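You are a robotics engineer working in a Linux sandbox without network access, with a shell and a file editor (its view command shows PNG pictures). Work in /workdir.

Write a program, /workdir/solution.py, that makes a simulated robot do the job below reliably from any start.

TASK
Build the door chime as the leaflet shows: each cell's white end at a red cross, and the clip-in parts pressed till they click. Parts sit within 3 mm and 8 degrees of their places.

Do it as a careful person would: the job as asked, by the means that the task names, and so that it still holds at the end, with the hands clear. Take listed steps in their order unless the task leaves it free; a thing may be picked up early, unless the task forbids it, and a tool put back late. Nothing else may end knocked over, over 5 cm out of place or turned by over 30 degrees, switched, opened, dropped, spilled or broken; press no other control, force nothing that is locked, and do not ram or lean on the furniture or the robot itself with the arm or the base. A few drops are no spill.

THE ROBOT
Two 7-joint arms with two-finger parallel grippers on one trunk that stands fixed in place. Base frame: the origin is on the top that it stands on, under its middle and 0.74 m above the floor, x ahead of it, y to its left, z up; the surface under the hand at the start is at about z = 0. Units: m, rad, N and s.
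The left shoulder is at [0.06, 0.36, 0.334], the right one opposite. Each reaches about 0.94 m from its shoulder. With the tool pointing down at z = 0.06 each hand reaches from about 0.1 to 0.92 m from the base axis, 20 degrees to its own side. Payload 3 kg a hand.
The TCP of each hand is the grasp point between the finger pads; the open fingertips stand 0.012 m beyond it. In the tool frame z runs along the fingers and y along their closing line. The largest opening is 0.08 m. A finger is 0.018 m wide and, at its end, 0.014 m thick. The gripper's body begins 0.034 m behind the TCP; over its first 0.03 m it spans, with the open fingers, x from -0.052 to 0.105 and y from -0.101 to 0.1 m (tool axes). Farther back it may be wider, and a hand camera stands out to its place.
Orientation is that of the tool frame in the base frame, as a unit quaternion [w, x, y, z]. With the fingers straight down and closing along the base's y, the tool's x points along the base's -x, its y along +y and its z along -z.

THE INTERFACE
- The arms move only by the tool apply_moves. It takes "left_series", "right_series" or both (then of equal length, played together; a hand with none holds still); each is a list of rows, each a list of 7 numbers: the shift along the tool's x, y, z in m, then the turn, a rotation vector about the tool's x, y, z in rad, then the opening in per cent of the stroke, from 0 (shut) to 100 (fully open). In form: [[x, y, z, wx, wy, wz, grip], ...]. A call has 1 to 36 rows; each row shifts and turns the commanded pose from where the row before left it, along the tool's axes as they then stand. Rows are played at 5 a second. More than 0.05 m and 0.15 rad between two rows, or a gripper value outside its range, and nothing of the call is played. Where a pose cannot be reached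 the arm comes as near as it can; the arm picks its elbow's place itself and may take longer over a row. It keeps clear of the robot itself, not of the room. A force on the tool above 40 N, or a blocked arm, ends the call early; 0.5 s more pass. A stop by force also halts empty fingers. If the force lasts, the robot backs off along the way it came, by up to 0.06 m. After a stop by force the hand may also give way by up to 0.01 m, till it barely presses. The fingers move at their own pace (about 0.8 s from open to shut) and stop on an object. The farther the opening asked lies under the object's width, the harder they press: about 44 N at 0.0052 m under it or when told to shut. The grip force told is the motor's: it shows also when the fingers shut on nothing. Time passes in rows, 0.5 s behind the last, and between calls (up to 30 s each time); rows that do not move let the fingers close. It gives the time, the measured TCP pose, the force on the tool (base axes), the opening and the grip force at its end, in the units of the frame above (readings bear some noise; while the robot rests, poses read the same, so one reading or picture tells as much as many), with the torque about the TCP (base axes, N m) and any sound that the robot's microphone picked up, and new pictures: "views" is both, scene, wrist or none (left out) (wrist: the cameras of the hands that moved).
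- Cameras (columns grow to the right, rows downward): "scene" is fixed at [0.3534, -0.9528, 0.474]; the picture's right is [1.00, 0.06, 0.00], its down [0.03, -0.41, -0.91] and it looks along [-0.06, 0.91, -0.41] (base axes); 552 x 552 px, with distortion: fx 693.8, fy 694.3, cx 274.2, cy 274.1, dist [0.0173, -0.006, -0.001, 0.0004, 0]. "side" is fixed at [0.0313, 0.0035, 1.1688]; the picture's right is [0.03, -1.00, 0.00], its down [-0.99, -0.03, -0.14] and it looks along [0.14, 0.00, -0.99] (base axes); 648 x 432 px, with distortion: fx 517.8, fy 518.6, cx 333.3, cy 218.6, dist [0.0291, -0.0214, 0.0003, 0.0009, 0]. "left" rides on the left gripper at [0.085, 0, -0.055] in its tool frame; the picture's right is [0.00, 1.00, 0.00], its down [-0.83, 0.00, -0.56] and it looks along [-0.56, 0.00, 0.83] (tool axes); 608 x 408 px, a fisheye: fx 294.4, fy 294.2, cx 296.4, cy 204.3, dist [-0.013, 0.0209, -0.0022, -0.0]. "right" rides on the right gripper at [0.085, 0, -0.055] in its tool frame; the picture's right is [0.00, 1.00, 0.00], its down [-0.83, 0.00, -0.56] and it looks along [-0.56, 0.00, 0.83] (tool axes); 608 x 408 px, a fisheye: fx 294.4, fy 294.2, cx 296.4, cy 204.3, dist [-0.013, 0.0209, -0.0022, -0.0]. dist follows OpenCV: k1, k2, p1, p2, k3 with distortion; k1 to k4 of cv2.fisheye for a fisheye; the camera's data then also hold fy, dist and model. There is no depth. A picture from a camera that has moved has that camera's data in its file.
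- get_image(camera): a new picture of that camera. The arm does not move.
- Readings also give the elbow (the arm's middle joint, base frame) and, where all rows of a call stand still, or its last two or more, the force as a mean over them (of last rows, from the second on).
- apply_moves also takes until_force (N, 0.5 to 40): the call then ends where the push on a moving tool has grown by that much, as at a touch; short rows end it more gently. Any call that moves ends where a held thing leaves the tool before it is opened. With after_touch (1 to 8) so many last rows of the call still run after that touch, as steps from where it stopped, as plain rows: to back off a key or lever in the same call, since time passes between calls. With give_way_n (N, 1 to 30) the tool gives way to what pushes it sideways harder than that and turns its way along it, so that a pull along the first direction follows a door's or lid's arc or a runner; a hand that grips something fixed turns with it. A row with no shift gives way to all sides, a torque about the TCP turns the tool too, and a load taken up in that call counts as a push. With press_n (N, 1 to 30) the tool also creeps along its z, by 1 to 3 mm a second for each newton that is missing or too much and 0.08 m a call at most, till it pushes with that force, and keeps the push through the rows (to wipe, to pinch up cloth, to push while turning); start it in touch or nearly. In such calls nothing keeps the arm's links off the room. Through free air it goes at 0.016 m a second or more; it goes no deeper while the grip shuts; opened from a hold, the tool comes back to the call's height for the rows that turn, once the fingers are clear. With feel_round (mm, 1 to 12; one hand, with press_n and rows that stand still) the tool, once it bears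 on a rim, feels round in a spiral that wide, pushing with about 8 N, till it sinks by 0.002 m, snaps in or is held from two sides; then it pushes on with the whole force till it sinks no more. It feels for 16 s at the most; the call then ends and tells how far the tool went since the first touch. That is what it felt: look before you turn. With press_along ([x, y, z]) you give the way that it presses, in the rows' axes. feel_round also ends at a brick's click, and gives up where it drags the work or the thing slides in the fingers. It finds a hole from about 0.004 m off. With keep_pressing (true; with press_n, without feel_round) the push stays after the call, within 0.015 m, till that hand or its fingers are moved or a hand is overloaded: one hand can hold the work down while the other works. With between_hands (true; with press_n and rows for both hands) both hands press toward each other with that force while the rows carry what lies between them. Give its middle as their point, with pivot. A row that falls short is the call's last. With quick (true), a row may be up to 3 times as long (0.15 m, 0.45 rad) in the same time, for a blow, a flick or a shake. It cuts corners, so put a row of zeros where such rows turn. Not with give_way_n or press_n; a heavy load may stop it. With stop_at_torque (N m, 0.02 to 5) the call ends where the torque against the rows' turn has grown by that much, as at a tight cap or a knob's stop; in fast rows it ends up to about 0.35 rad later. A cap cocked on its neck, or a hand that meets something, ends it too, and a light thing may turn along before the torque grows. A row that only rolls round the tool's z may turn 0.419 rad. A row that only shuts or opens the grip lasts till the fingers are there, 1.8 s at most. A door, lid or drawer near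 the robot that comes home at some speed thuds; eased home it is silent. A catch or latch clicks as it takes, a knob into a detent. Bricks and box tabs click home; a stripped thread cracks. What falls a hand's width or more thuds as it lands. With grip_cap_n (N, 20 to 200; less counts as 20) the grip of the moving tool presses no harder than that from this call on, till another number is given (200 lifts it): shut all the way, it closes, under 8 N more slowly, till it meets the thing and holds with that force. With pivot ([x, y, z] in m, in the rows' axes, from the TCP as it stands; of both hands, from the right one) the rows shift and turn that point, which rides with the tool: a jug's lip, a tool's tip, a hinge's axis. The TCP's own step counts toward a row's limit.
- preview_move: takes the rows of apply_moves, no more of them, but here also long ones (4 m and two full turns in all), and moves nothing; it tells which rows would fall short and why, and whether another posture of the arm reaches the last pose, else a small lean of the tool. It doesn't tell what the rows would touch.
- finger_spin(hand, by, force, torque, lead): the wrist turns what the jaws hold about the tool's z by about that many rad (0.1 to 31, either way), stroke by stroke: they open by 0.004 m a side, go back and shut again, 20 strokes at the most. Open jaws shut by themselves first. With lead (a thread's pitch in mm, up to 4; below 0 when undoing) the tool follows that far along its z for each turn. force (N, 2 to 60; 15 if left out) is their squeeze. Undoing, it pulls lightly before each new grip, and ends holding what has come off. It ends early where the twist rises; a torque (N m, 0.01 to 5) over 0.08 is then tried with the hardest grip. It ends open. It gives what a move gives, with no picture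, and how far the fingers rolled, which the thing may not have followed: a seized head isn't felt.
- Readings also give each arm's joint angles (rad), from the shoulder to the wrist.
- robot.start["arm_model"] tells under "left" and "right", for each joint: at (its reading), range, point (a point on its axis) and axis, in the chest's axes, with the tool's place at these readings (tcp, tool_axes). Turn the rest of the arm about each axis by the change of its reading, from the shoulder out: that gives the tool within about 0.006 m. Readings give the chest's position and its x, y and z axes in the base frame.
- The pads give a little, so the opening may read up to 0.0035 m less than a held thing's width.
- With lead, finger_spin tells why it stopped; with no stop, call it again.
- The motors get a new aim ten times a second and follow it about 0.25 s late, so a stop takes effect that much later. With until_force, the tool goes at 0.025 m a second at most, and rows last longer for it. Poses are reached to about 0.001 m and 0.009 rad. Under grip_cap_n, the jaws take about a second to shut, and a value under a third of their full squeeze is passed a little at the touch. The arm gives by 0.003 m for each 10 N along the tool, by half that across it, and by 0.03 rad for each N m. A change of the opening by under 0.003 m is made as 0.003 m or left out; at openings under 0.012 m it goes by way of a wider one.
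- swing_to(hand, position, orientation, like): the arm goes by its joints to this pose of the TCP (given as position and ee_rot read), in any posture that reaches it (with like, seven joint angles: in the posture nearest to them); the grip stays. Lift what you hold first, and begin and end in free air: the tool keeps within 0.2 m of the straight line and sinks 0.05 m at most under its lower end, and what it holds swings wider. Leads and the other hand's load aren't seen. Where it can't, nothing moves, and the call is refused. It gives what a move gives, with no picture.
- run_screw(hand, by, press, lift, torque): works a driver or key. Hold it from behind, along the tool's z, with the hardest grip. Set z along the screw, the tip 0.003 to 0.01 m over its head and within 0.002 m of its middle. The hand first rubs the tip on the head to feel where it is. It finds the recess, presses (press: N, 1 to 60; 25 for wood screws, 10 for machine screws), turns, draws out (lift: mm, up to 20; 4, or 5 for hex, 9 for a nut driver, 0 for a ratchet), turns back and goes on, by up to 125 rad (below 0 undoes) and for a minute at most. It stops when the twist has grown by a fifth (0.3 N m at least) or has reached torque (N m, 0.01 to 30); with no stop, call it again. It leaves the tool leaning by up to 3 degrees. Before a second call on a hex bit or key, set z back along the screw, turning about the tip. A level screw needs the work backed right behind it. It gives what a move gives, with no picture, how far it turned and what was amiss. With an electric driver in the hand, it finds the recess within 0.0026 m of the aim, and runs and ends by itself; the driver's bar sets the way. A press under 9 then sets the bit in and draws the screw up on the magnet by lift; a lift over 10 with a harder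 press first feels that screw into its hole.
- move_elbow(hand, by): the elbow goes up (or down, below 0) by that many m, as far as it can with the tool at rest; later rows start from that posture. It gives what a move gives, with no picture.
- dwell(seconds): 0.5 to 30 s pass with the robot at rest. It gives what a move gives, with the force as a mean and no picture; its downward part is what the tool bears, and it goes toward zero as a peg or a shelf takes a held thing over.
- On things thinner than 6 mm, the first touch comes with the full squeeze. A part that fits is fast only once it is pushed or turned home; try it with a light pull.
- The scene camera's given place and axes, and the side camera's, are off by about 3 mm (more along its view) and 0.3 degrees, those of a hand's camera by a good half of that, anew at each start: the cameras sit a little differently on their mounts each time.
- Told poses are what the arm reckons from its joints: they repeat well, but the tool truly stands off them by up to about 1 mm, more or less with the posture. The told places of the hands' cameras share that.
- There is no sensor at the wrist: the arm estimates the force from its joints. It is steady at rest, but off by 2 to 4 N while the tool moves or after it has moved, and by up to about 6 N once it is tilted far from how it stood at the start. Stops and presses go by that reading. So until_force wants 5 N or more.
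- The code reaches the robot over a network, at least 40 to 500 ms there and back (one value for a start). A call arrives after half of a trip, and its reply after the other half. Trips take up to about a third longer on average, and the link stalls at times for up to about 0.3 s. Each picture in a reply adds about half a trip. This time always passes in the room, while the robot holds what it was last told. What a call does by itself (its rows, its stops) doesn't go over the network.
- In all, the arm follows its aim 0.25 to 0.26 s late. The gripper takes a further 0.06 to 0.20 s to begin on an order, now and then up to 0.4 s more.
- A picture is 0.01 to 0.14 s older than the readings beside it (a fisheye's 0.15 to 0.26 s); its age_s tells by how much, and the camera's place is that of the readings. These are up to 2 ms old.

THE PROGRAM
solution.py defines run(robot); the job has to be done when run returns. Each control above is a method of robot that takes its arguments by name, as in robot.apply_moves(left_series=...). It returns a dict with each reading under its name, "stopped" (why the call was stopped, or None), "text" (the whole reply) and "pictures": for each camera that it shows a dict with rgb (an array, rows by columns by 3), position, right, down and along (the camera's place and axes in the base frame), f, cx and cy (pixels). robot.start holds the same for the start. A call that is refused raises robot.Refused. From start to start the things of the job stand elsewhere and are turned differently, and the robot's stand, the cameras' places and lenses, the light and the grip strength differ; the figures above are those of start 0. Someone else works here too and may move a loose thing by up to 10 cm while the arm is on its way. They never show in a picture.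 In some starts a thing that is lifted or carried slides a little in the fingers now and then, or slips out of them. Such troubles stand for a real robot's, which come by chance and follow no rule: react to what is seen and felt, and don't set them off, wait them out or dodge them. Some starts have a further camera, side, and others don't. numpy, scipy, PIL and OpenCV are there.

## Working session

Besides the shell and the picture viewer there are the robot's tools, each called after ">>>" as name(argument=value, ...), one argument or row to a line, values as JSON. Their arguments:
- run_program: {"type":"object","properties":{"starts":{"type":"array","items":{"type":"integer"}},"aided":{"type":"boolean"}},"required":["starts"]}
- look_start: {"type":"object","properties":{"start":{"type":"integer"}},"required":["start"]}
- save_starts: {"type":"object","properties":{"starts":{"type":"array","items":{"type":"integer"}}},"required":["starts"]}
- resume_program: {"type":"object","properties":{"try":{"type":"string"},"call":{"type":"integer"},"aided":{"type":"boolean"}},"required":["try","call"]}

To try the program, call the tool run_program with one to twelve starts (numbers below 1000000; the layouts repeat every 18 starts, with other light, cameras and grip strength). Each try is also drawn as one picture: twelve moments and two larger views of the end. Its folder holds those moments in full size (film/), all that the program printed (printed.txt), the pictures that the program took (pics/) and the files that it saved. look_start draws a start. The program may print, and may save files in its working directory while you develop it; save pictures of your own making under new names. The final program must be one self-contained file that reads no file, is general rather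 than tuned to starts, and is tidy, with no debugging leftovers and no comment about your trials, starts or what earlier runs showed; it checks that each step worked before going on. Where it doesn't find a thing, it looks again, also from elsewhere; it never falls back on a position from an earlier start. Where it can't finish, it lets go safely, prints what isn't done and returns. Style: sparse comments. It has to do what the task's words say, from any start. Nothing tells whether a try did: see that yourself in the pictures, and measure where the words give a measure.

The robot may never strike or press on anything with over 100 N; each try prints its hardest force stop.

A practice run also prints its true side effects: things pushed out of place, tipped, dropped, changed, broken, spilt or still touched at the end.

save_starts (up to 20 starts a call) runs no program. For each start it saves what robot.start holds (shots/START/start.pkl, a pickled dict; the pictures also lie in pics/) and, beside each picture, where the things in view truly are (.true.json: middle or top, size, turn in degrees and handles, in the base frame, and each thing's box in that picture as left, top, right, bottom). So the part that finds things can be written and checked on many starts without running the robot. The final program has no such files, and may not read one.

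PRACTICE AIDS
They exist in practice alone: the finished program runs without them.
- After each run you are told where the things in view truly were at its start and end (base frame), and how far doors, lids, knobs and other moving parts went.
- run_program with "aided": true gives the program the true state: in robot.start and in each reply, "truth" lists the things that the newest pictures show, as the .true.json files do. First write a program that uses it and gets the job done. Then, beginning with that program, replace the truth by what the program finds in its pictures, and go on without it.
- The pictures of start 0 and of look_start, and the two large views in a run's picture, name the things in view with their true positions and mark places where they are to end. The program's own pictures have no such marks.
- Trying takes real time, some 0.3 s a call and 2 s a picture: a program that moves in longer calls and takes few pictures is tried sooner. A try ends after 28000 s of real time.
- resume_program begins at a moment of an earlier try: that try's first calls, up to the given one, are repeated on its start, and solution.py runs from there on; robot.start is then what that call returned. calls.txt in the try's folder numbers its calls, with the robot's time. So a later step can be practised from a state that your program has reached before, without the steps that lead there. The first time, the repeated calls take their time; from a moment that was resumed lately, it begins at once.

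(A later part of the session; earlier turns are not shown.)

```bash
cd /workdir; for s in 57 61 59; do echo == $s; awk '/move cell/{p=1} /move strap/{p=0} p' runs/022_start$s/log.txt | grep -v "\[v\|\. swing\|stop: stop" | cut -c1-130 | head -48; done
```

```text
== 57
 270.5 move cell right (471.9 -283.2 16.9 mm) (0 0 1) -> (367.8 -64.2 7.0 mm) (0 0 1) True
 272.1 locate [1.3 -0.1 -0.0 mm | 0.0 -0.0 0.6 deg] 0.86
 275.0 at part [0.5 -0.2 0.7 mm | 0.1 -0.2 0.2 deg]
 276.7 width -0.0026
 276.7 hold [0.1 0.6 0.0 mm | -0.0 0.0 0.2 deg] 0.673
 279.9 hold [0.2 -0.0 0.0 mm | 0.0 -0.0 -0.1 deg] 0.929
 279.9 plate [-0.9 -1.3 -0.2 mm | 0.0 0.0 -0.1 deg] 0.872
 284.5 push 15 [0.7 0.3 7.8 mm | -0.9 0.1 -0.2 deg] False
 285.7 hold [-0.6 0.1 -0.0 mm | -0.0 -0.0 -0.0 deg] 0.963
 285.7 plate [-0.1 0.1 -0.6 mm | 0.0 0.0 -0.1 deg] 0.863
 289.9 push 15 [0.2 1.2 -0.4 mm | 0.3 -0.3 -0.0 deg] False
 292.1 locate [-0.7 -0.2 -0.0 mm | -0.0 0.0 -0.4 deg] 0.881
 293.9 inspect cell <cell (0 0 1) 0.853 0.129 1 False>
 293.9 move cell right (472.6 -197.0 16.9 mm) (0 0 1) -> (324.5 -65.2 7.0 mm) (0 0 1) True
 297.8 locate [0.2 -0.3 -0.0 mm | 0.0 -0.0 -0.1 deg] 0.89
 300.8 at part [0.4 -0.2 -0.8 mm | -0.0 0.0 -0.2 deg]
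 302.5 width -0.0023
 302.5 hold [0.4 0.6 0.0 mm | 0.0 0.0 0.1 deg] 0.683
 308.2 hold [0.4 -0.0 0.0 mm | 0.0 0.0 -0.1 deg] 0.911
 308.2 plate [-0.8 0.4 -0.1 mm | 0.0 -0.0 0.1 deg] 0.895
 312.2 push 15 [-0.2 0.8 8.6 mm | 0.2 0.2 -0.0 deg] False
 313.4 hold [-0.5 0.1 -0.0 mm | -0.0 -0.0 0.0 deg] 0.923
 313.4 plate [-0.1 0.2 0.2 mm | 0.0 -0.0 -0.1 deg] 0.826
 316.5 push 15 [0.1 -0.0 8.3 mm | -0.1 -0.3 -0.1 deg] False
 317.7 hold [0.0 -0.0 0.0 mm | 0.0 0.0 0.0 deg] 0.941
 317.7 plate [-0.3 0.1 -0.1 mm | 0.0 -0.0 0.1 deg] 0.826
 321.1 push 15 [1.1 0.3 7.9 mm | 0.3 -0.2 -0.1 deg] False
 322.3 hold [-0.1 0.1 -0.0 mm | -0.0 -0.0 0.0 deg] 0.912
 322.3 plate [0.4 -0.2 -0.1 mm | 0.0 -0.0 0.0 deg] 0.825
 326.2 push 15 [0.6 -0.0 7.8 mm | 0.3 0.1 -0.1 deg] False
 327.4 hold [-0.0 0.0 0.0 mm | -0.0 0.0 0.0 deg] 0.901
 327.4 plate [0.2 0.0 0.1 mm | 0.0 -0.0 0.0 deg] 0.812
 330.9 push 15 [0.1 0.2 7.7 mm | 0.3 -0.5 -0.0 deg] False
 332.1 hold [0.1 0.0 -0.0 mm | 0.0 -0.0 0.0 deg] 0.922
 332.1 plate [0.0 0.3 -0.1 mm | 0.0 -0.0 0.1 deg] 0.847
 334.6 push 15 [-0.2 0.4 17.0 mm | 0.1 0.1 -0.1 deg] False
 335.8 PRINT the cell does not go into its place; trying again
 345.0 put [0.1 0.0 0.1 mm | -0.0 -0.1 -0.0 deg]
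 354.1 inspect cell <cell (0 0 1) 0.937 0.129 1 False>
 354.1 move cell left (472.9 -197.7 16.9 mm) (0 0 1) -> (324.1 -64.4 7.0 mm) (0 0 1) True
 372.0 locate [-2.3 -0.5 0.0 mm | 0.0 0.0 -0.2 deg] 0.903
 375.1 at part [0.0 -0.2 -0.7 mm | 0.3 0.1 -0.3 deg]
 376.9 width -0.0023
 376.9 hold [-1.2 0.8 -0.0 mm | -0.0 0.0 0.1 deg] 0.665
 382.8 hold [0.8 -0.1 0.0 mm | 0.0 -0.0 -0.1 deg] 0.846
 382.8 plate [-0.7 -0.7 0.2 mm | -0.0 0.0 -0.3 deg] 0.799
 388.5 push 15 [0.2 -0.3 -0.5 mm | -0.6 -0.2 0.3 deg] False
 390.2 locate [1.0 0.2 0.0 mm | -0.0 -0.0 0.0 deg] 0.739
== 61
 297.6 move cell right (472.5 -297.0 16.9 mm) (0 0 1) -> (366.5 -164.7 7.0 mm) (0 0 1) True
 302.8 locate [-1.0 0.1 -0.0 mm | 0.0 -0.0 -0.8 deg] 0.914
 306.0 at part [0.3 -0.3 -0.2 mm | -0.0 -0.3 0.2 deg]
 307.9 width -0.0024
 307.9 hold [-0.2 0.2 -0.0 mm | 0.0 -0.0 0.0 deg] 0.626
 311.3 hold [0.2 -0.0 0.0 mm | 0.0 0.0 -0.0 deg] 0.93
 311.3 plate [0.7 0.3 0.3 mm | -0.0 -0.0 0.1 deg] 0.817
 315.2 push 15 [0.1 -0.2 8.5 mm | 0.0 -0.0 -0.1 deg] False
 316.6 hold [-0.2 0.0 -0.0 mm | -0.0 -0.0 0.0 deg] 0.961
 316.6 plate [-0.7 0.3 0.1 mm | -0.0 -0.0 0.0 deg] 0.852
 321.1 push 15 [0.3 0.5 0.1 mm | 0.1 -0.0 -0.2 deg] False
 323.1 locate [-0.5 0.2 0.0 mm | 0.0 0.0 -0.1 deg] 0.838
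 325.5 inspect cell <cell (0 0 1) 0.925 0.134 1 False>
 325.5 move cell right (471.8 -382.3 16.9 mm) (0 0 1) -> (324.7 -163.8 7.0 mm) (0 0 1) True
 327.3 locate [-0.5 -0.5 -0.0 mm | 0.0 -0.0 -0.2 deg] 0.871
 330.6 at part [0.3 -0.7 0.1 mm | 0.1 -0.0 0.0 deg]
 332.9 width -0.0027
 332.9 hold [0.1 0.2 -0.0 mm | -0.0 -0.0 0.1 deg] 0.666
 347.4 hold [0.4 -0.0 0.0 mm | 0.0 0.0 -0.1 deg] 1
 347.4 plate [-0.8 0.5 0.5 mm | 0.0 0.0 -0.2 deg] 0.789
 352.6 push 15 [1.4 0.4 8.5 mm | 0.2 0.1 0.1 deg] False
 353.9 hold [-0.3 0.0 -0.0 mm | -0.0 -0.0 0.0 deg] 0.961
 353.9 plate [1.2 -0.6 0.6 mm | 0.0 0.0 0.0 deg] 0.807
 358.5 push 15 [0.2 0.9 8.4 mm | 0.2 0.1 -0.0 deg] False
 359.9 hold [0.1 0.0 0.0 mm | 0.0 0.0 -0.0 deg] 0.947
 359.9 plate [-0.2 0.2 0.8 mm | 0.0 0.0 0.0 deg] 0.791
 363.5 push 15 [1.1 0.8 8.4 mm | 0.1 -0.3 -0.0 deg] False
 364.9 hold [-0.0 -0.0 -0.0 mm | -0.0 -0.0 0.0 deg] 0.962
 364.9 plate [-0.0 0.1 0.7 mm | 0.0 0.0 0.1 deg] 0.828
 368.3 push 15 [1.2 0.4 8.7 mm | 0.0 0.2 -0.2 deg] False
 369.7 hold [0.1 -0.0 0.0 mm | 0.0 0.0 -0.0 deg] 0.947
 369.7 plate [0.3 -0.2 0.5 mm | 0.0 0.0 -0.1 deg] 0.814
 373.2 push 15 [0.4 0.8 8.3 mm | -0.0 -0.2 -0.1 deg] False
 374.6 hold [0.1 0.0 -0.0 mm | -0.0 -0.0 0.0 deg] 0.981
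 374.6 plate [-0.2 0.2 0.8 mm | 0.0 0.0 0.0 deg] 0.836
 378.2 push 15 [0.4 0.7 8.5 mm | 0.2 0.1 0.3 deg] False
 379.6 PRINT the cell does not go into its place; trying again
 390.3 put [-0.1 0.2 0.3 mm | 0.1 -0.1 -0.1 deg]
 398.9 inspect cell <cell (0 0 1) 0.924 0.156 1 False>
 398.9 move cell right (470.5 -383.0 16.9 mm) (0 0 1) -> (324.9 -163.7 7.0 mm) (0 0 1) True
 405.6 locate [2.2 0.1 -0.0 mm | 0.0 0.0 1.1 deg] 0.948
 408.9 at part [0.3 -0.3 0.4 mm | 0.1 -0.1 -0.2 deg]
 410.8 width -0.0027
 410.8 hold [-0.1 -0.3 -0.0 mm | -0.0 -0.0 0.0 deg] 0.935
 417.0 hold [0.2 -0.0 -0.0 mm | -0.0 -0.0 0.1 deg] 0.913
 417.0 plate [0.1 -0.3 -0.1 mm | -0.0 -0.0 -0.1 deg] 0.812
 422.4 push 15 [0.4 0.1 -0.4 mm | -0.0 -0.1 -0.0 deg] False
 424.3 locate [-0.7 0.4 0.0 mm | -0.0 -0.0 0.1 deg] 0.89
== 59
 749.2 move cell left (471.3 -83.2 16.9 mm) (0 0 1) -> (364.5 137.1 7.0 mm) (0 0 1) True
 763.4 locate [-0.8 1.1 0.0 mm | 0.0 0.0 0.2 deg] 0.965
 766.5 at part [0.1 0.3 0.2 mm | -0.2 0.2 -0.1 deg]
 768.0 width -0.0026
 768.0 hold [-0.5 0.4 -0.0 mm | 0.0 -0.0 -0.0 deg] 0.665
 771.3 hold [0.4 -0.1 0.0 mm | 0.0 -0.0 -0.0 deg] 0.93
 771.3 plate [-0.9 0.7 1.9 mm | 0.0 0.0 -0.0 deg] 0.764
 775.5 push 15 [1.3 -0.7 8.0 mm | -0.3 -0.2 -0.2 deg] False
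 776.8 hold [-0.3 0.1 -0.0 mm | -0.0 -0.0 0.1 deg] 0.971
 776.8 plate [1.1 -0.6 0.8 mm | 0.0 -0.0 -0.2 deg] 0.745
 780.1 push 15 [-0.2 -0.4 8.3 mm | 0.2 0.1 0.5 deg] False
 781.3 hold [-0.1 0.0 -0.0 mm | 0.0 -0.0 0.0 deg] 0.913
 781.3 plate [-0.3 0.2 0.4 mm | 0.0 -0.0 0.0 deg] 0.791
 784.6 push 15 [0.6 -0.9 7.9 mm | -0.5 0.0 -0.2 deg] False
 785.8 hold [-0.3 0.0 -0.0 mm | 0.0 -0.0 -0.0 deg] 0.843
 785.8 plate [0.1 0.1 0.7 mm | 0.0 -0.0 0.1 deg] 0.803
 788.8 push 15 [0.6 0.0 7.8 mm | -0.5 -0.5 0.0 deg] False
 790.0 hold [0.1 -0.0 0.0 mm | -0.0 0.0 0.1 deg] 0.951
 790.0 plate [-0.3 -0.2 0.6 mm | 0.0 -0.0 -0.1 deg] 0.765
 793.0 push 15 [-0.1 -0.1 8.2 mm | -0.1 -0.1 0.1 deg] False
 794.2 hold [-0.0 0.0 -0.0 mm | 0.0 -0.0 -0.1 deg] 0.932
 794.2 plate [0.1 -0.1 0.4 mm | 0.0 -0.0 0.1 deg] 0.802
 798.4 push 15 [0.4 0.4 -0.2 mm | 0.1 -0.2 -0.1 deg] False
 800.2 locate [-0.6 -0.5 0.0 mm | 0.0 0.0 -0.3 deg] 0.82
 802.0 inspect cell <cell (0 0 1) 0.939 0.129 1 False>
 802.0 move cell left (470.4 3.9 16.9 mm) (0 0 1) -> (322.2 137.2 7.0 mm) (0 0 1) True
 803.4 locate [-0.6 0.5 0.0 mm | 0.0 -0.0 0.9 deg] 0.891
 806.3 at part [-0.2 -0.7 0.3 mm | -0.2 0.2 0.3 deg]
 807.8 width -0.0026
 807.8 hold [0.2 0.5 -0.0 mm | -0.0 -0.0 0.1 deg] 0.689
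 813.7 hold [0.6 -0.1 -0.0 mm | 0.0 -0.0 -0.1 deg] 0.913
 813.7 plate [0.4 -0.1 -0.1 mm | -0.0 -0.0 0.7 deg] 0.768
 818.0 push 15 [-0.7 -0.4 7.5 mm | 0.3 -0.1 -0.4 deg] False
 819.3 hold [-0.5 0.1 -0.0 mm | 0.0 0.0 0.0 deg] 0.903
 819.3 plate [-0.2 0.2 0.1 mm | -0.0 0.0 -0.7 deg] 0.635
 823.7 push 15 [1.2 -0.7 -0.5 mm | -0.1 -0.1 0.2 deg] False
 825.6 locate [-1.6 0.3 0.0 mm | -0.0 -0.0 0.4 deg] 0.786
 835.5 inspect strap <strap (0 0 1) 1 0.164 0.37 False>
```

```bash
cd /workdir; export OMP_NUM_THREADS=1; cat > e1.py <<'EOF'
from ed import sub
sub('h_bench.py', '''        """Free places on the table at which to put a part down, the handiest first."""
        clearance = room.bulk.distances(self.free + 0.02 * EZ).min(1)
        strain = np.min([arm.strain(self.free) for arm in self.arms], 0)
        cramped = np.maximum(0.2 - TRUNK.distances(self.free + 0.02 * EZ).min(1), 0)
        costs = 0.4 * np.linalg.norm(self.free - near, axis=1) + strain + 3 * cramped - 3 * np.minimum(clearance, 0.13)
        spots = []
        for index in np.argsort(costs):
            if clearance[index] > 0.06 and len(spots) < 6 and all(np.linalg.norm(self.free[index] - spot) > 0.12 for spot in spots):
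                spots.append(self.free[index])
        return spots
''', '''        """Free places on the table at which to put a part down: the handiest first, then two that suit both arms."""
        clearance = room.bulk.distances(self.free + 0.02 * EZ).min(1)
        least, most = np.sort([arm.strain(self.free) for arm in self.arms], 0)
        cramped = np.maximum(0.2 - TRUNK.distances(self.free + 0.02 * EZ).min(1), 0) - np.minimum(clearance, 0.13)
        spots = []
        for count, costs in ((6, least + 0.4 * np.linalg.norm(self.free - near, axis=1)), (8, most)):
            for index in np.argsort(costs + 3 * cramped):
                if clearance[index] > 0.06 and len(spots) < count and all(np.linalg.norm(self.free[index] - spot) > 0.12 for spot in spots):
                    spots.append(self.free[index])
        return spots
''')
sub('j_work.py', "RETRIES = np.array([(0, 0, 0), (0, 0, 0), (0, -0.7, 0), (0, 0.7, 0), (-1.4, 0, 0), (1.4, 0, 0)]) * MM",
 "RETRIES = np.array([(0, 0, 0), (0, 0, 0), (0, -0.7, 0), (0, 0.7, 0), (0, -1.3, 0), (0, 1.3, 0), (-1.4, 0, 0), (1.4, 0, 0)]) * MM")
EOF
python e1.py; ./build.sh exp/log.py; (python pt.py l "range(0,9)" > /tmp/a.txt &  python pt.py l "range(9,18)" > /tmp/b.txt; wait); cat /tmp/a.txt /tmp/b.txt;  ./fk.sh /tmp/o1.txt "16 bd 2" "2 p 1"; cat /tmp/o1.txt
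```

```text
2238 solution.py
0 3 2 3 1 1 2 4 * 3 3 * FAIL:bar mount@[293. 220.] d272 move 1 seatings 0 3 3 1 1  cpu 14
1 2 3 3 1 1 1 3 3 3 3 2 3 1 1  cpu 8
2 3 2 3 1 1 1 3 3 3 3 3 3 1 1  cpu 8
3 2 4 2 1 1 1 3 3 3 3 2 * 4 1 1  cpu 13
4 2 2 3 1 1 2 4 3 3 3 3 3 1 1  cpu 6
5 3 3 3 1 1 1 3 3 3 2 3 3 1 1  cpu 5
6 3 2 3 1 1 2 4 3 3 3 3 * 2 1 1  cpu 7
7 2 3 3 1 1 1 3 3 3 3 2 2 1 1  cpu 4
8 3 3 3 1 1 2 3 3 3 3 3 3 1 1  cpu 12
9 2 2 3 1 1 1 4 2 3 3 3 3 1 1  cpu 8
10 3 3 3 1 1 1 3 3 * 3 * FAIL:bar mount@[380. 388.] d321 move 1 seatings 0 3 3 1 1  cpu 11
11 3 3 3 1 1 2 3 3 3 2 3 2 1 1  cpu 6
12 3 2 3 1 1 1 4 3 3 3 3 3 1 1  cpu 6
13 2 3 3 1 1 1 3 3 3 3 2 3 1 1  cpu 4
14 2 3 4 1 1 2 3 3 3 3 2 2 1 1  cpu 5
15 3 3 2 1 1 1 4 4 3 3 3 3 1 1  cpu 7
16 3 3 3 1 1 1 3 3 3 3 3 3 1 1  cpu 6
17 2 3 3 1 1 2 3 3 3 3 3 3 1 1  cpu 5
[16 bd 2] the right arm stopped: the held thing left the tool; trying again
[16 bd 2] the right arm stopped: the held thing left the tool; trying again
[16 bd 2] the left arm stopped: the held thing left the tool; trying again
[16 bd 2] no hand gets at the fallen short tone bar; trying again
[16 bd 2] no hand gets at the fallen short tone bar; trying again
[16 bd 2] no hand gets at the fallen short tone bar; trying again
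[16 bd 2] no hand gets at the fallen short tone bar; trying again
[16 bd 2] no hand gets at the fallen short tone bar; trying again
[16 bd 2] no hand gets at the fallen short tone bar; trying again
[16 bd 2] no hand gets at the fallen short tone bar; trying again
[16 bd 2] no hand gets at the fallen short tone bar; trying again
[16 bd 2] no hand gets at the fallen short tone bar; trying again
[16 bd 2] no hand gets at the fallen short tone bar; trying again
[16 bd 2] no hand gets at the fallen short tone bar; trying again
[16 bd 2] no hand gets at the fallen short tone bar; trying again
[16 bd 2] no hand gets at the fallen short tone bar; trying again
[16 bd 2] no hand gets at the fallen short tone bar; trying again
[16 bd 2] no hand gets at the fallen short tone bar; trying again
[16 bd 2] no hand gets at the fallen short tone bar; trying again
[16 bd 2] no hand gets at the fallen short tone bar; trying again
[16 bd 2] no hand gets at the fallen short tone bar; trying again
[16 bd 2] no hand gets at the fallen short tone bar; trying again
[16 bd 2] no hand gets at the fallen short tone bar; trying again
[16 bd 2] no hand gets at the fallen short tone bar; trying again
[16 bd 2] no hand gets at the fallen short tone bar; trying again
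[16 bd 2] no hand gets at the fallen short tone bar; trying again
[16 bd 2] no hand gets at the fallen short tone bar; trying again
[16 bd 2] no hand gets at the fallen short tone bar; trying again
[16 bd 2] no hand gets at the fallen short tone bar; trying again
[16 bd 2] no hand gets at the fallen short tone bar; trying again
[16 bd 2] no hand gets at the fallen short tone bar; trying again
[16 bd 2] no hand gets at the fallen short tone bar; trying again
[16 bd 2] no hand gets at the fallen short tone bar; trying again
[16 bd 2] no hand gets at the fallen short tone bar; trying again
[16 bd 2] no hand gets at the fallen short tone bar; trying again
[16 bd 2] no hand gets at the fallen short tone bar; trying again
[16 bd 2] no hand gets at the fallen short tone bar; trying again
[16 bd 2] no hand gets at the fallen short tone bar; trying again
[16 bd 2] no hand gets at the fallen short tone bar; trying again
[16 bd 2] no hand gets at the fallen short tone bar; trying again
[16 bd 2] no hand gets at the fallen short tone bar; trying again
[16 bd 2] no hand gets at the fallen short tone bar; trying again
[16 bd 2] no hand gets at the fallen short tone bar; trying again
[16 bd 2] no hand gets at the fallen short tone bar; trying again
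[16 bd 2] no hand gets at the fallen short tone bar; trying again
[16 bd 2] no hand gets at the fallen short tone bar; trying again
[16 bd 2] no hand gets at the fallen short tone bar; trying again
[16 bd 2] no hand gets at the fallen short tone bar; trying again
[16 bd 2] no hand gets at the fallen short tone bar; trying again
[16 bd 2] no hand gets at the fallen short tone bar; trying again
[16 bd 2] no hand gets at the fallen short tone bar; trying again
[16 bd 2] no hand gets at the fallen short tone bar; trying again
[16 bd 2] no hand gets at the fallen short tone bar; trying again
[16 bd 2] no hand gets at the fallen short tone bar; trying again
[16 bd 2] no hand gets at the fallen short tone bar; trying again
[16 bd 2] no hand gets at the fallen short tone bar; trying again
[16 bd 2] no hand gets at the fallen short tone bar; trying again
[16 bd 2] no hand gets at the fallen short tone bar; trying again
[16 bd 2] no hand gets at the fallen short tone bar; trying again
[16 bd 2] no hand gets at the fallen short tone bar; trying again
[16 bd 2] no hand gets at the fallen short tone bar; trying again
[16 bd 2] no hand gets at the fallen short tone bar; trying again
[16 bd 2] no hand gets at the fallen short tone bar; trying again
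[16 bd 2] no hand gets at the fallen short tone bar; trying again
[16 bd 2] no hand gets at the fallen short tone bar; trying again
[16 bd 2] no hand gets at the fallen short tone bar; trying again
[16 bd 2] no hand gets at the fallen short tone bar; trying again
[16 bd 2] no hand gets at the fallen short tone bar; trying again
[16 bd 2] no hand gets at the fallen short tone bar; trying again
[16 bd 2] no hand gets at the fallen short tone bar; trying again
[16 bd 2] no hand gets at the fallen short tone bar; trying again
[16 bd 2] no hand gets at the fallen short tone bar; trying again
[16 bd 2] no hand gets at the fallen short tone bar; trying again
[16 bd 2] no hand gets at the fallen short tone bar; trying again
[16 bd 2] no hand gets at the fallen short tone bar; trying again
[16 bd 2] no hand gets at the fallen short tone bar; trying again
[16 bd 2] no hand gets at the fallen short tone bar; trying again
[16 bd 2] no hand gets at the fallen short tone bar; trying again
[16 bd 2] no hand gets at the fallen short tone bar; trying again
[16 bd 2] no hand gets at the fallen short tone bar; trying again
[16 bd 2] no hand gets at the fallen short tone bar; trying again
[16 bd 2] no hand gets at the fallen short tone bar; trying again
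[16 bd 2] Stopped, as no hand gets at the fallen short tone bar. Not fitted: long tone bar, short tone bar.
[16 bd 2] RESULT 16 bd 2 seated 12 clock 1151 real 112 {'again': 82, 'FALL': 3, '[v': 127}
[2 p 1] the back plate is not where it was; trying again
[2 p 1] the back plate is not where it was; trying again
[2 p 1] the back plate is not where it was; trying again
[2 p 1] the back plate is not where it was; trying again
[2 p 1] the back plate is not where it was; trying again
[2 p 1] the back plate is not where it was; trying again
[2 p 1] the back plate is not where it was; trying again
[2 p 1] the back plate is not where it was; trying again
[2 p 1] the back plate is not where it was; trying again
[2 p 1] Stopped, as the back plate is not where it was. Not fitted: coil, coil, terminal block, cell, cell, strap, long resonator, short resonator, bar mount, bar mount, bar mount, bar mount, long tone bar, short tone bar.
[2 p 1] RESULT 2 p 1 seated 0 clock 698 real 150 {'again': 9, 'MOVED': 1, '[v': 75}
```

```bash
cd /workdir; export OMP_NUM_THREADS=1; cat runs/022_*/printed.txt | sort | uniq -c | sort -rn | cut -c1-170; grep -v "\. swing" /tmp/fk/2p1/log.txt | awk '/PLATE MOVED/{p=1} p' | cut -c1-150 | head -30; grep "FALL" -A6 /tmp/fk/16bd2/log.txt | cut -c1-150 | tail -22; grep -n "def find_moved_plate" -A22 src/*.py
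```

```text
     14 no way for the left arm; trying again
     10 The door chime is built.
      7 the long tone bar is not where it was; trying again
      6 the fingers did not get the short resonator; trying again
      4 the left arm stopped: stopped (left hand): the held thing left the tool; the commanded pose is now the measured one; trying again
      3 the coil is not where it was; trying again
      2 the cell does not go into its place; trying again
      1 the terminal block is not where it was; trying again
      1 the terminal block has slid in the fingers; trying again
      1 the short resonator met something on its way down; trying again
      1 the short resonator is not where it was; trying again
      1 the right arm stopped: stopped in row 8 (right hand): the held thing left the tool; the commanded pose is now the measured one; trying again
      1 the right arm stopped: stopped in row 5 (right hand): the held thing left the tool; the commanded pose is now the measured one; trying again
      1 the right arm stopped: stopped in row 3 (right hand): the held thing left the tool; the commanded pose is now the measured one; trying again
      1 the right arm stopped: stopped in row 10 (right hand): the held thing left the tool; the commanded pose is now the measured one; trying again
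      1 the long resonator is not where it was; trying again
      1 the left arm stopped: stopped in row 3 (left hand): the held thing left the tool; the commanded pose is now the measured one; trying again
      1 the left arm stopped: stopped in row 17 (left hand): the held thing left the tool; the commanded pose is now the measured one; trying again
      1 the coil has slipped out of the fingers; trying again
      1 the bar mount is not where it was; trying again
      1 the bar mount has slid in the fingers; trying again
      1 Stopped, as the long tone bar is not where it was. Not fitted: long tone bar, short tone bar.
      1 Stopped, as no way for the left arm. Not fitted: bar mount, bar mount, bar mount, bar mount, long tone bar, short tone bar.
 114.8       FAKE PLATE MOVED [45.0 -3.5 0.0 mm | 0.0 0.0 0.7 deg]
 134.2   [v016] right real 29 cpu 29
 137.4 put [-0.0 0.0 0.0 mm | -0.0 0.0 -0.0 deg]
 139.6 move coil right (370.0 -660.0 12.0 mm) (1 0 0) -> (370.0 -660.0 -0.0 mm) (0 0 1) False
 147.8   [v017] right real 29 cpu 29
 147.8 locate [0.1 0.3 -0.0 mm | -0.0 0.0 -0.1 deg] 0.954
 150.8 at part [0.0 -0.0 -0.0 mm | -0.0 -0.0 0.0 deg]
 150.8       FAKE grasp coil pad 0.45
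 152.4 width -0.000998
 157.1   [v018] right real 30 cpu 30
 157.1       FAKE touch table
 160.3    stop: force | heard: None | F [0.0, 0.0, 0.0] z 30.9 w 51.0
 160.3 put [-0.0 -0.0 0.5 mm | 0.0 0.0 -0.0 deg]
 162.5 move coil right (370.0 -660.0 16.2 mm) (0 0 1) -> (295.4 -51.0 7.0 mm) (0 0 1) True
 169.4   [v019] right real 30 cpu 30
 169.4 locate [0.5 -0.3 0.0 mm | -0.0 0.0 -0.3 deg] 0.954
 172.6 at part [0.0 -0.0 -0.0 mm | -0.0 -0.0 0.0 deg]
 172.6       FAKE grasp coil pad 1.00
 174.6   [v020] right real 30 cpu 30
 174.6 width -0.0014
 174.6 hold [0.3 -0.5 0.0 mm | -0.0 -0.0 0.2 deg] 0.97
 181.2   [v021] right real 31 cpu 31
 181.2 hold [0.0 -0.0 0.0 mm | 0.0 -0.0 -0.0 deg] 0.965
 181.2 plate [-1.2 -0.6 0.6 mm | 0.0 0.0 0.6 deg] 0.0753
 181.2 plate [10.3 -3.8 -0.0 mm | -0.0 0.0 0.7 deg] 0.211
 181.2 PRINT the back plate is not where it was; trying again
 192.3   [v022] right real 35 cpu 34
 195.5 put [0.0 -0.0 -0.0 mm | 0.0 -0.0 0.0 deg]
 200.1   [v023] right real 35 cpu 35
 202.6   [v024] right real 35 cpu 35
 308.0    stop: the held thing left the tool | heard: thud | F [0.0, 0.0, 0.0] z 89.9 w 0.0
 308.0     ! travel raised the right arm stopped: the held thing left the tool
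 308.0 PRINT the right arm stopped: the held thing left the tool; trying again
 312.2   [v039] right real 42 cpu 42
 314.3   [v040] right real 42 cpu 42
 314.3 inspect terminal block <terminal block (0 1 0) 1 0.378 0.13 False>
--
1008.6       FAKE BARFALL 1
1009.8    stop: the held thing left the tool | heard: None | F [0.0, 0.0, 0.0] z 73.5 w 0.0
1009.8 PRINT the right arm stopped: the held thing left the tool; trying again
1023.1   [v119] left real 97 cpu 96
1023.1 fallen 0.921 True <0.934> (411.7 263.4 25.0 mm) -2.48e-15
1026.2   [v120] left real 98 cpu 97
1028.6   [v121] left real 98 cpu 97
--
1047.6       FAKE BARFALL 1
1048.8    stop: the held thing left the tool | heard: None | F [0.0, 0.0, 0.0] z 73.5 w 0.0
1048.8 PRINT the left arm stopped: the held thing left the tool; trying again
1053.1   [v124] left real 103 cpu 102
1053.1 fallen 0.827 True <0.847> (463.2 255.5 25.0 mm) -1.24e-15
1061.0   [v125] left real 104 cpu 104
1063.9   [v126] left real 105 cpu 104
src/c_xchart.py:81:def find_moved_plate(view, pose):
src/c_xchart.py-82-    """The pose near the given one at which the plate's outline holds the most white, with the least white round it."""
src/c_xchart.py-83-    chart = Chart(pose, 0.28, 2 * MM)
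src/c_xchart.py-84-
src/c_xchart.py-85-    def outline(white):
src/c_xchart.py-86-        return 1.6 * chart.over(white, about(120), about(92)) - chart.over(white, about(134), about(103))
src/c_xchart.py-87-    return chart.search([averaged(*gather([view], [view.paints == WHITE], chart.points))], outline, np.arange(-60, 61, 3))[1]
src/c_xchart.py-88-
src/c_xchart.py-89-
src/c_xchart.py-90-def find_leaflet(views):
src/c_xchart.py-91-    """Finds the leaflet's foot: a wide patch without wood that is pale along its front."""
src/c_xchart.py-92-    chart = table_chart()
src/c_xchart.py-93-    wood, _ = bare(views, chart.points)
src/c_xchart.py-94-    pale = averaged(*gather(views, [view.paints == WHITE for view in views], chart.points))
src/c_xchart.py-95-
src/c_xchart.py-96-    def foot(wood, pale):
src/c_xchart.py-97-        sides = sum(chart.over(wood, about(9, 219 * side), (1, 30)) - chart.over(wood, about(9, 201 * side), (1, 30)) for side in (1, -1))
src/c_xchart.py-98-        return chart.over(pale - wood, about(209), (1, 15)) + chart.over(wood, about(209), (-15, -1)) + sides / 4
src/c_xchart.py-99-    score, pose = chart.search([wood, pale], foot, np.arange(-120, -60))
src/c_xchart.py-100-    return pose if score > 1.3 else None
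src/c_xchart.py-101-
src/c_xchart.py-102-
src/c_xchart.py-103-def find_clutter(chart, strange):
```

```bash
cd /workdir; cat src/c_xchart.py; sed -n 1,150p fake.py | cut -c1-260 | sed -n 28,100p
```

```text
# ---------------------------------------------------------------- the table from above

# The mix of red, green and blue in which a bar's top edge stands out from wood.
GLINTS = {SHORT_BAR: (-0.47, 0, 1), LONG_BAR: (-0.1, 1.4, -1.5)}


def gather(views, images, points, scene=()):
    """What each view's image has at a grid of points, and whether the view shows them."""
    values, shown = [], []
    for view, image in zip(views, images):
        near = np.linalg.norm(points - view.pose[:3, 3], axis=-1) < 0.72
        pixels = np.full(near.shape + (2,), -9, np.float32)
        pixels[near] = view.project(points[near])
        values.append(cv2.remap(image.astype(np.float32), pixels, None, cv2.INTER_LINEAR))
        shown.append(cv2.remap(view.expected(list(scene)), pixels, None, cv2.INTER_NEAREST) != UNKNOWN)
    return np.array(values), np.array(shown)


def averaged(values, shown):
    return (np.sum(values * shown, 0) / np.maximum(shown.sum(0), 1)).astype(np.float32)


def bare(views, points, scene=()):
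    """Whether some view sees the table's wood at the points, and whether any view shows them."""
    wood, shown = gather(views, [view.wood for view in views], points, scene)
    return np.any((wood > 0.5) & shown, 0), shown.any(0)


class Chart:
    """A square in the x-y plane of a pose, in cells of that size."""

    def __init__(self, pose, half, cell):
        self.pose, self.cell, self.middle = pose, cell, round(half / cell)
        cells = np.indices(2 * [2 * self.middle + 1]).transpose(1, 2, 0)
        self.offsets, self.points = (cells - self.middle) * cell, self.places(cells)

    def places(self, cells, yaw=0.0):
        return apply(self.pose, (cells - self.middle) * self.cell @ yawed(yaw).T[:2])

    def morph(self, mask, operation, width):
        disc = cv2.getStructuringElement(cv2.MORPH_ELLIPSE, 2 * [round(width / self.cell / 2) * 2 + 1])
        return cv2.morphologyEx(mask.astype(np.uint8), operation, disc) > 0

    def over(self, values, x, y):
        """For each cell, the mean over a rectangle (mm) beside it."""
        spans = np.array([x, y]) * MM / self.cell
        size = np.round(np.ptp(spans, axis=1) / 2 - 0.01).astype(int) * 2 + 1
        return np.roll(cv2.blur(values, size[::-1].tolist(), borderType=cv2.BORDER_CONSTANT), -np.round(spans.mean(1)).astype(int), (0, 1))

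    def search(self, layers, score, yaws):
        """The best score of a pattern in the layers, and the pose at which it gets it."""
        found = []
        for yaw in np.radians(yaws):
            turn = cv2.getRotationMatrix2D((self.middle, self.middle), -yaw / DEG, 1)
            scores = score(*(cv2.warpAffine(layer.astype(np.float32), turn, layer.shape) for layer in layers))
            cell = np.array(np.unravel_index(scores.argmax(), scores.shape))
            found.append((scores.max(), frame(self.places(cell, yaw), self.pose[:3, :3] @ yawed(yaw))))
        return max(found, key=lambda option: option[0])


def table_chart(height=0.0):
    return Chart(frame((0.35, 0, height)), 0.9, 2 * MM)


def find_plate(views):
    """Finds the mat's green border, then the plate on it; its pockets tell which way round it lies."""
    chart = table_chart()

    def border(mat):
        return sum(chart.over(mat, about(140), about(6, 99 * side)) + chart.over(mat, about(10, 131 * side), about(105)) for side in (1, -1))
    green = averaged(*gather(views, [view.paints == MAT for view in views], chart.points))
    score, pose = chart.search([green], border, np.arange(0, 180, 3))
    views = sorted(views, key=lambda view: np.linalg.norm(view.pose[:3, 3] - pose[:3, 3]))[:4]
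    fits = [fit(views, PLATE, pose @ frame(PLATE_TOP * EZ, yawed(turn)), [], ON_TABLE, (8, 4, 2)) for turn in (0, np.pi)]
    pose, quality = max(fits, key=lambda option: option[1])
    return pose if score > 1.4 and quality > 0.35 else None


def find_moved_plate(view, pose):
    """The pose near the given one at which the plate's outline holds the most white, with the least white round it."""
    chart = Chart(pose, 0.28, 2 * MM)

    def outline(white):
        return 1.6 * chart.over(white, about(120), about(92)) - chart.over(white, about(134), about(103))
    return chart.search([averaged(*gather([view], [view.paints == WHITE], chart.points))], outline, np.arange(-60, 61, 3))[1]


def find_leaflet(views):
    """Finds the leaflet's foot: a wide patch without wood that is pale along its front."""
    chart = table_chart()
    wood, _ = bare(views, chart.points)
    pale = averaged(*gather(views, [view.paints == WHITE for view in views], chart.points))

    def foot(wood, pale):
        sides = sum(chart.over(wood, about(9, 219 * side), (1, 30)) - chart.over(wood, about(9, 201 * side), (1, 30)) for side in (1, -1))
        return chart.over(pale - wood, about(209), (1, 15)) + chart.over(wood, about(209), (-15, -1)) + sides / 4
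    score, pose = chart.search([wood, pale], foot, np.arange(-120, -60))
    return pose if score > 1.3 else None


def find_clutter(chart, strange):
    """A box around each patch of strange cells, somewhat higher than it is wide."""
    boxes = []
    count, labels = cv2.connectedComponents(chart.morph(strange, cv2.MORPH_OPEN, 0.016).astype(np.uint8))
    for label in range(1, count):
        middle, size, angle = cv2.minAreaRect(chart.points[labels == label][:, :2].astype(np.float32))
        half = np.array(size) / 2 + 4 * MM
        boxes.append(Boxes.around([((*-half, 0), (*half, min(3 * half.min(), 0.15)))], frame((*middle, 0), yawed(angle * DEG))))
    return boxes


def under_top(kind, flat=False):
    """A bar's pose in the frame of its top, which is an edge or, if it lies flat, a face."""
    return frame(axes=rot(flat * np.pi / 2 * EX)) @ frame(-kind.centre - kind.body * (EY if flat else EZ))


def find_bar(views, kind, chart, yaws, scene, allowed=True, flat=False):
    """Finds the top of a bar in the chart's plane; gives how much of its length shows, and its pose."""
    glints, shown = gather(views, [view.image @ GLINTS[kind] for view in views], chart.points, scene)
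    half, contrast = (12, 50) if flat else (1, 20)
    flank = half + 2 + 3 * chart.cell / MM

    def strip(glint, known):
        beside = np.maximum(*(chart.over(glint, about(0.5), about(1, flank * side)) for side in (1, -1)))
        ridge = np.tanh(np.maximum(chart.over(glint, about(0.5), about(half)) - beside, 0) / contrast) - 0.25
        return chart.over(ridge * (chart.over(known, about(1), about(flank + 1)) > 0.99), about(kind.body[0] / MM), about(0.5)) / 0.75
    inside = np.linalg.norm(chart.offsets, axis=-1) < (chart.middle - 2) * chart.cell
    return chart.search([averaged(glints, shown), shown.any(0) & allowed & inside], strip, yaws)


def crossed(views, tops):
    """The top of a bar from what the views make of it: where their planes of sight cross."""
    origins, tops = np.array([view.pose[:3, 3] for view in views]), np.array(tops)
    normals = unit(np.cross(tops[:, :3, 0], tops[:, :3, 3] - origins))
    ends = tops[:, :3, 3].mean(0) + np.outer((-0.08, 0.08), tops[:, :3, 0].mean(0))
    ends += (np.sum(normals * origins, 1) - ends @ normals.T) @ normals @ np.linalg.inv(normals.T @ normals + 0.003 * np.eye(3))
    along = unit(ends[1] - ends[0])
    across = unit(np.cross(EZ, along))
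    return frame(ends.mean(0), np.c_[along, across, np.cross(along, across)])


def find_fallen_bar(views, kind, near, scene):
    """The pose of a bar that lies near a place in any way, and how that pose may vary; None if there is no bar."""
    chart = Chart(frame((*near[:2], 0.025)), 0.22, 1.5 * MM)
    score, top, flat = max(((*find_bar([view], kind, chart, np.arange(0, 180, 2), scene, flat=flat), flat)
                            for view in views for flat in (False, True)), key=lambda option: option[0])
    for reach, step in ((12, 0.75), (1.5, 0.25)):
        chart = Chart(top, 0.135, 0.5 * MM)
        near = np.abs(chart.offsets[..., 1]) < (3 * reach + 13 * flat + 8) * MM
        scores, tops = zip(*(find_bar([view], kind, chart, np.arange(-reach, reach + 0.1, step), scene, near, flat) for view in views))
        top = crossed(views, tops)
    note('fallen', score, flat, scores, top[:3, 3], top[2, 0] / DEG)
    if max(scores) < 0.44 or min(scores) < 0.15:
        return None
    pose, sigma = top @ under_top(kind, flat), ASKEW
    if top[2, 3] + abs(top[2, 0]) * kind.body[0] < (8 if flat else 28.5) * MM:
        pose, sigma = kind.resting(EY if flat else EZ, np.arctan2(top[1, 0], top[0, 0]), top[:3, 3]), ON_TABLE
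    return (fit(views, kind.shape, pose, scene, sigma, (12, 8, 5, 3, 2))[0] if flat else pose), sigma
                q=k.resting(k.rests[0],0,c); yaw=(t['yaw']+OFF[k])*S.DEG-np.arctan2(q[1,2],q[0,2])
            p=S.Part(k,k.resting(S.EZ if k in S.BARS else k.rests[0],yaw,c,floor)); p.state='loose'; parts.append(p)
    return plate,leaflet,parts
class Fake:
    class Refused(Exception): pass
    def __init__(r,S,s,faults,seed):
        r.S=S; r.rng=np.random.default_rng(seed); r.faults=faults
        r.start=pickle.load(open(f'{W}/shots/{s}/start.pkl','rb')); r.st={k:v for k,v in r.start.items() if k not in('pictures','truth')}
        r.c={k:S.Chain(k,r.start['arm_model'][k]) for k in ('left','right')}
        r.q={k:r.c[k].angles(r.start[k+'_joint angles']) for k in r.c}
        r.w={k:.08 for k in r.c}; r.held={k:None for k in r.c}
        r.mount={k:S.nudged(S.CAMERA,r.rng.normal(0,[.0015]*3+[.0025]*3)) for k in r.c}
        r.plate,r.leaflet,r.parts=world(S,s)
        missing=S.KIT-__import__('collections').Counter(p.kind for p in r.parts)
        r.fixed=[]
        for p in r.parts:
            base=p.pose@S.frame()
            if p.kind is S.CELL: r.fixed.append((S.Shape([S.block((-43,43),(-18,18),(-4,0),'wood')]+[S.block((-43,43),(14*k,18*k),(0,6),'wood') for k in(1,-1)]),base))
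            if p.kind in S.BARS: r.fixed.append((S.Shape([S.block((x-8,x+8),(-25,25),(-6,0),'wood') for x in(50,-50)]+[S.block((x-8,x+8),(2*k,25*k),(0,9),'wood') for x in(50,-50) for k in(1,-1)]),base))
        r.fixed.append((S.Shape([S.block((-35,35),(-17,17),(0,60),'yellow')]),S.frame(r.plate[:3,3]*[1,1,0]+[.375,-.58,0])))
        r.fixed.append((S.Shape([S.Prism([(0,0),(193,0),(145,265)],0,S.about(210),'white')]),r.leaflet))
        for k in missing.elements():
            p=S.Part(k,k.resting(k.rests[0],r.rng.uniform(0,6),r.free_spot(r.plate[:3,3],.5))); p.state='loose'; r.parts.append(p)
        r.snap={k:r.rng.uniform(8,28) for k in S.KIT}
        P=r.start['pictures']['right']; r.cam={k:P[k] for k in('f','fy','cx','cy','dist')}
        v=r.mkview('right'); v.tool=np.eye(4); v.mount=np.eye(4)
        r.local=v.rays(np.stack(np.meshgrid(np.arange(608.),np.arange(408.)),-1)).astype(np.float32)
        r.cpu=time.process_time(); r.said=set(); r.rows=0
    def free_spot(r,near,radius,without=None):
        S=r.S; boxes=S.TRUNK+S.leaflet_boxes(r.leaflet)+S.bulk_box(S.PLATE,r.plate)
        for sh,po in r.fixed+[(p.kind.shape,p.pose) for p in r.parts if p is not without]: boxes=boxes+S.bulk_box(sh,po)
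        for _ in range(300):
            c=np.r_[near[:2]+r.rng.uniform(-radius,radius,2),.01]
            if np.linalg.norm(c[:2]-near[:2])<radius and c[0]>.09 and boxes.distances(c[None]).min()>(without.kind.shape.radius+.01 if without else .06): return c
    def log(r,*a): r.S.note('      FAKE',*a)
    def tool(r,k): return r.c[k].links(r.q[k])[7]
    def mkview(r,k):
        S=r.S; v=S.View.__new__(S.View); v.focal=np.array([r.cam['f'],r.cam['fy']]); v.centre=np.array([r.cam['cx'],r.cam['cy']]); v.dist=np.array(r.cam['dist'],float)
        v.tool=r.tool(k); v.mount=r.mount[k]; return v
    def picture(r,k):
        S=r.S; v=r.mkview(k); P=v.pose; o=P[:3,3]; rays=r.local@P[:3,:3].T.astype(np.float32)
        depth=o[2]/np.maximum(-rays[...,2],1e-6); hit=o+rays*depth[...,None]
        im=S.SHADES[S.WOOD,0]*(1+.05*np.sin(hit[...,1:2]*200))
        off=(hit[...,0]>r.plate[0,3]+.47)|(np.abs(hit[...,1]-r.plate[1,3])>.71)|(hit[...,0]<-.2); im[off]=(150,150,140); depth=depth+.007
        hb=S.hand_boxes(r.w[k]); hand=S.Shape([S.block(*[(1e3*(c-h*.98),1e3*(c+h*.98)) for c,h in zip(C,H)],'black') for C,H in zip(hb.centres[4:],hb.halves[4:])]+[S.block((-25,25),(-100,100),(-60,-34),'white')])
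        for sh,po in [(S.PLATE,r.plate),(hand,v.tool)]+r.fixed+[(p.kind.shape,p.pose) for p in r.parts]:
            oo=S.apply(S.inverse(po),o)
            for pr in sh.prisms:
                e=pr.edges; pts=S.apply(po,(e[:,:1]+(e[:,1:]-e[:,:1])*np.linspace(0,1,7)[:,None]).reshape(-1,3))
                if ((pts-o)@P[:3,2]).max()<0: continue
                px=v.project(pts); lo=np.maximum(px.min(0)-4,0).astype(int); hi=np.minimum(px.max(0)+5,(608,408)).astype(int)
                if (hi<=lo).any(): continue
                sl=np.s_[lo[1]:hi[1],lo[0]:hi[0]]
                N=pr.planes[:,:3]@po[:3,:3].T; slope=rays[sl]@N.T.astype(np.float32)+1e-9; reach=(pr.planes[:,3]-pr.planes[:,:3]@oo).astype(np.float32)/slope
                ent=np.where(slope<0,reach,-np.inf); enter=ent.max(-1); leave=np.where(slope>0,reach,np.inf).min(-1)
                m=(enter<leave)&(enter>0)&(enter<depth[sl]); f=ent.argmax(-1)[m]
                col=S.shaded(np.full(len(N),S.PAINTS.index(pr.paint)),N[:,2])*(1+.12*N[:,:1]+.06*N[:,1:2])
                if po is r.leaflet: col[:]=(190,185,175)
                depth[sl][m]=enter[m]; im[sl][m]=col[f]
        im=cv2.GaussianBlur(im.astype(np.float32),(0,0),.7)+r.rng.normal(0,2,im.shape)
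        T=S.shifted(v.tool@S.CAMERA,[.001,0,.001])
        return dict(r.cam,rgb=im.clip(0,255).astype(np.uint8),position=T[:3,3],right=T[:3,0],down=T[:3,1],along=T[:3,2])
    def begin(r):
        r.st['clock']+=min(time.process_time()-r.cpu,30); r.st['stopped']=None; r.st['heard']=None; r.st['pictures']={}
    def rep(r,k):
        T=r.tool(k); r.st[k+'_position']=T[:3,3]; r.st[k+'_ee_rot']=np.roll(r.S.Rotation.from_matrix(T[:3,:3]).as_quat(),1); r.st[k+'_joint angles']=r.c[k].readings(r.q[k]); r.st[k+'_width']=r.w[k]
        r.cpu=time.process_time(); return dict(r.st)
    def seat_near(r,p,pose,side=.0018):
        S=r.S
        if p.kind in S.BARS and pose[2,2]<0: pose=pose@S.frame(2*p.kind.centre,S.rot(np.pi*S.EX))
        for kind,seat in S.STEPS:
            if kind is p.kind:
                for tw in kind.twins:
```

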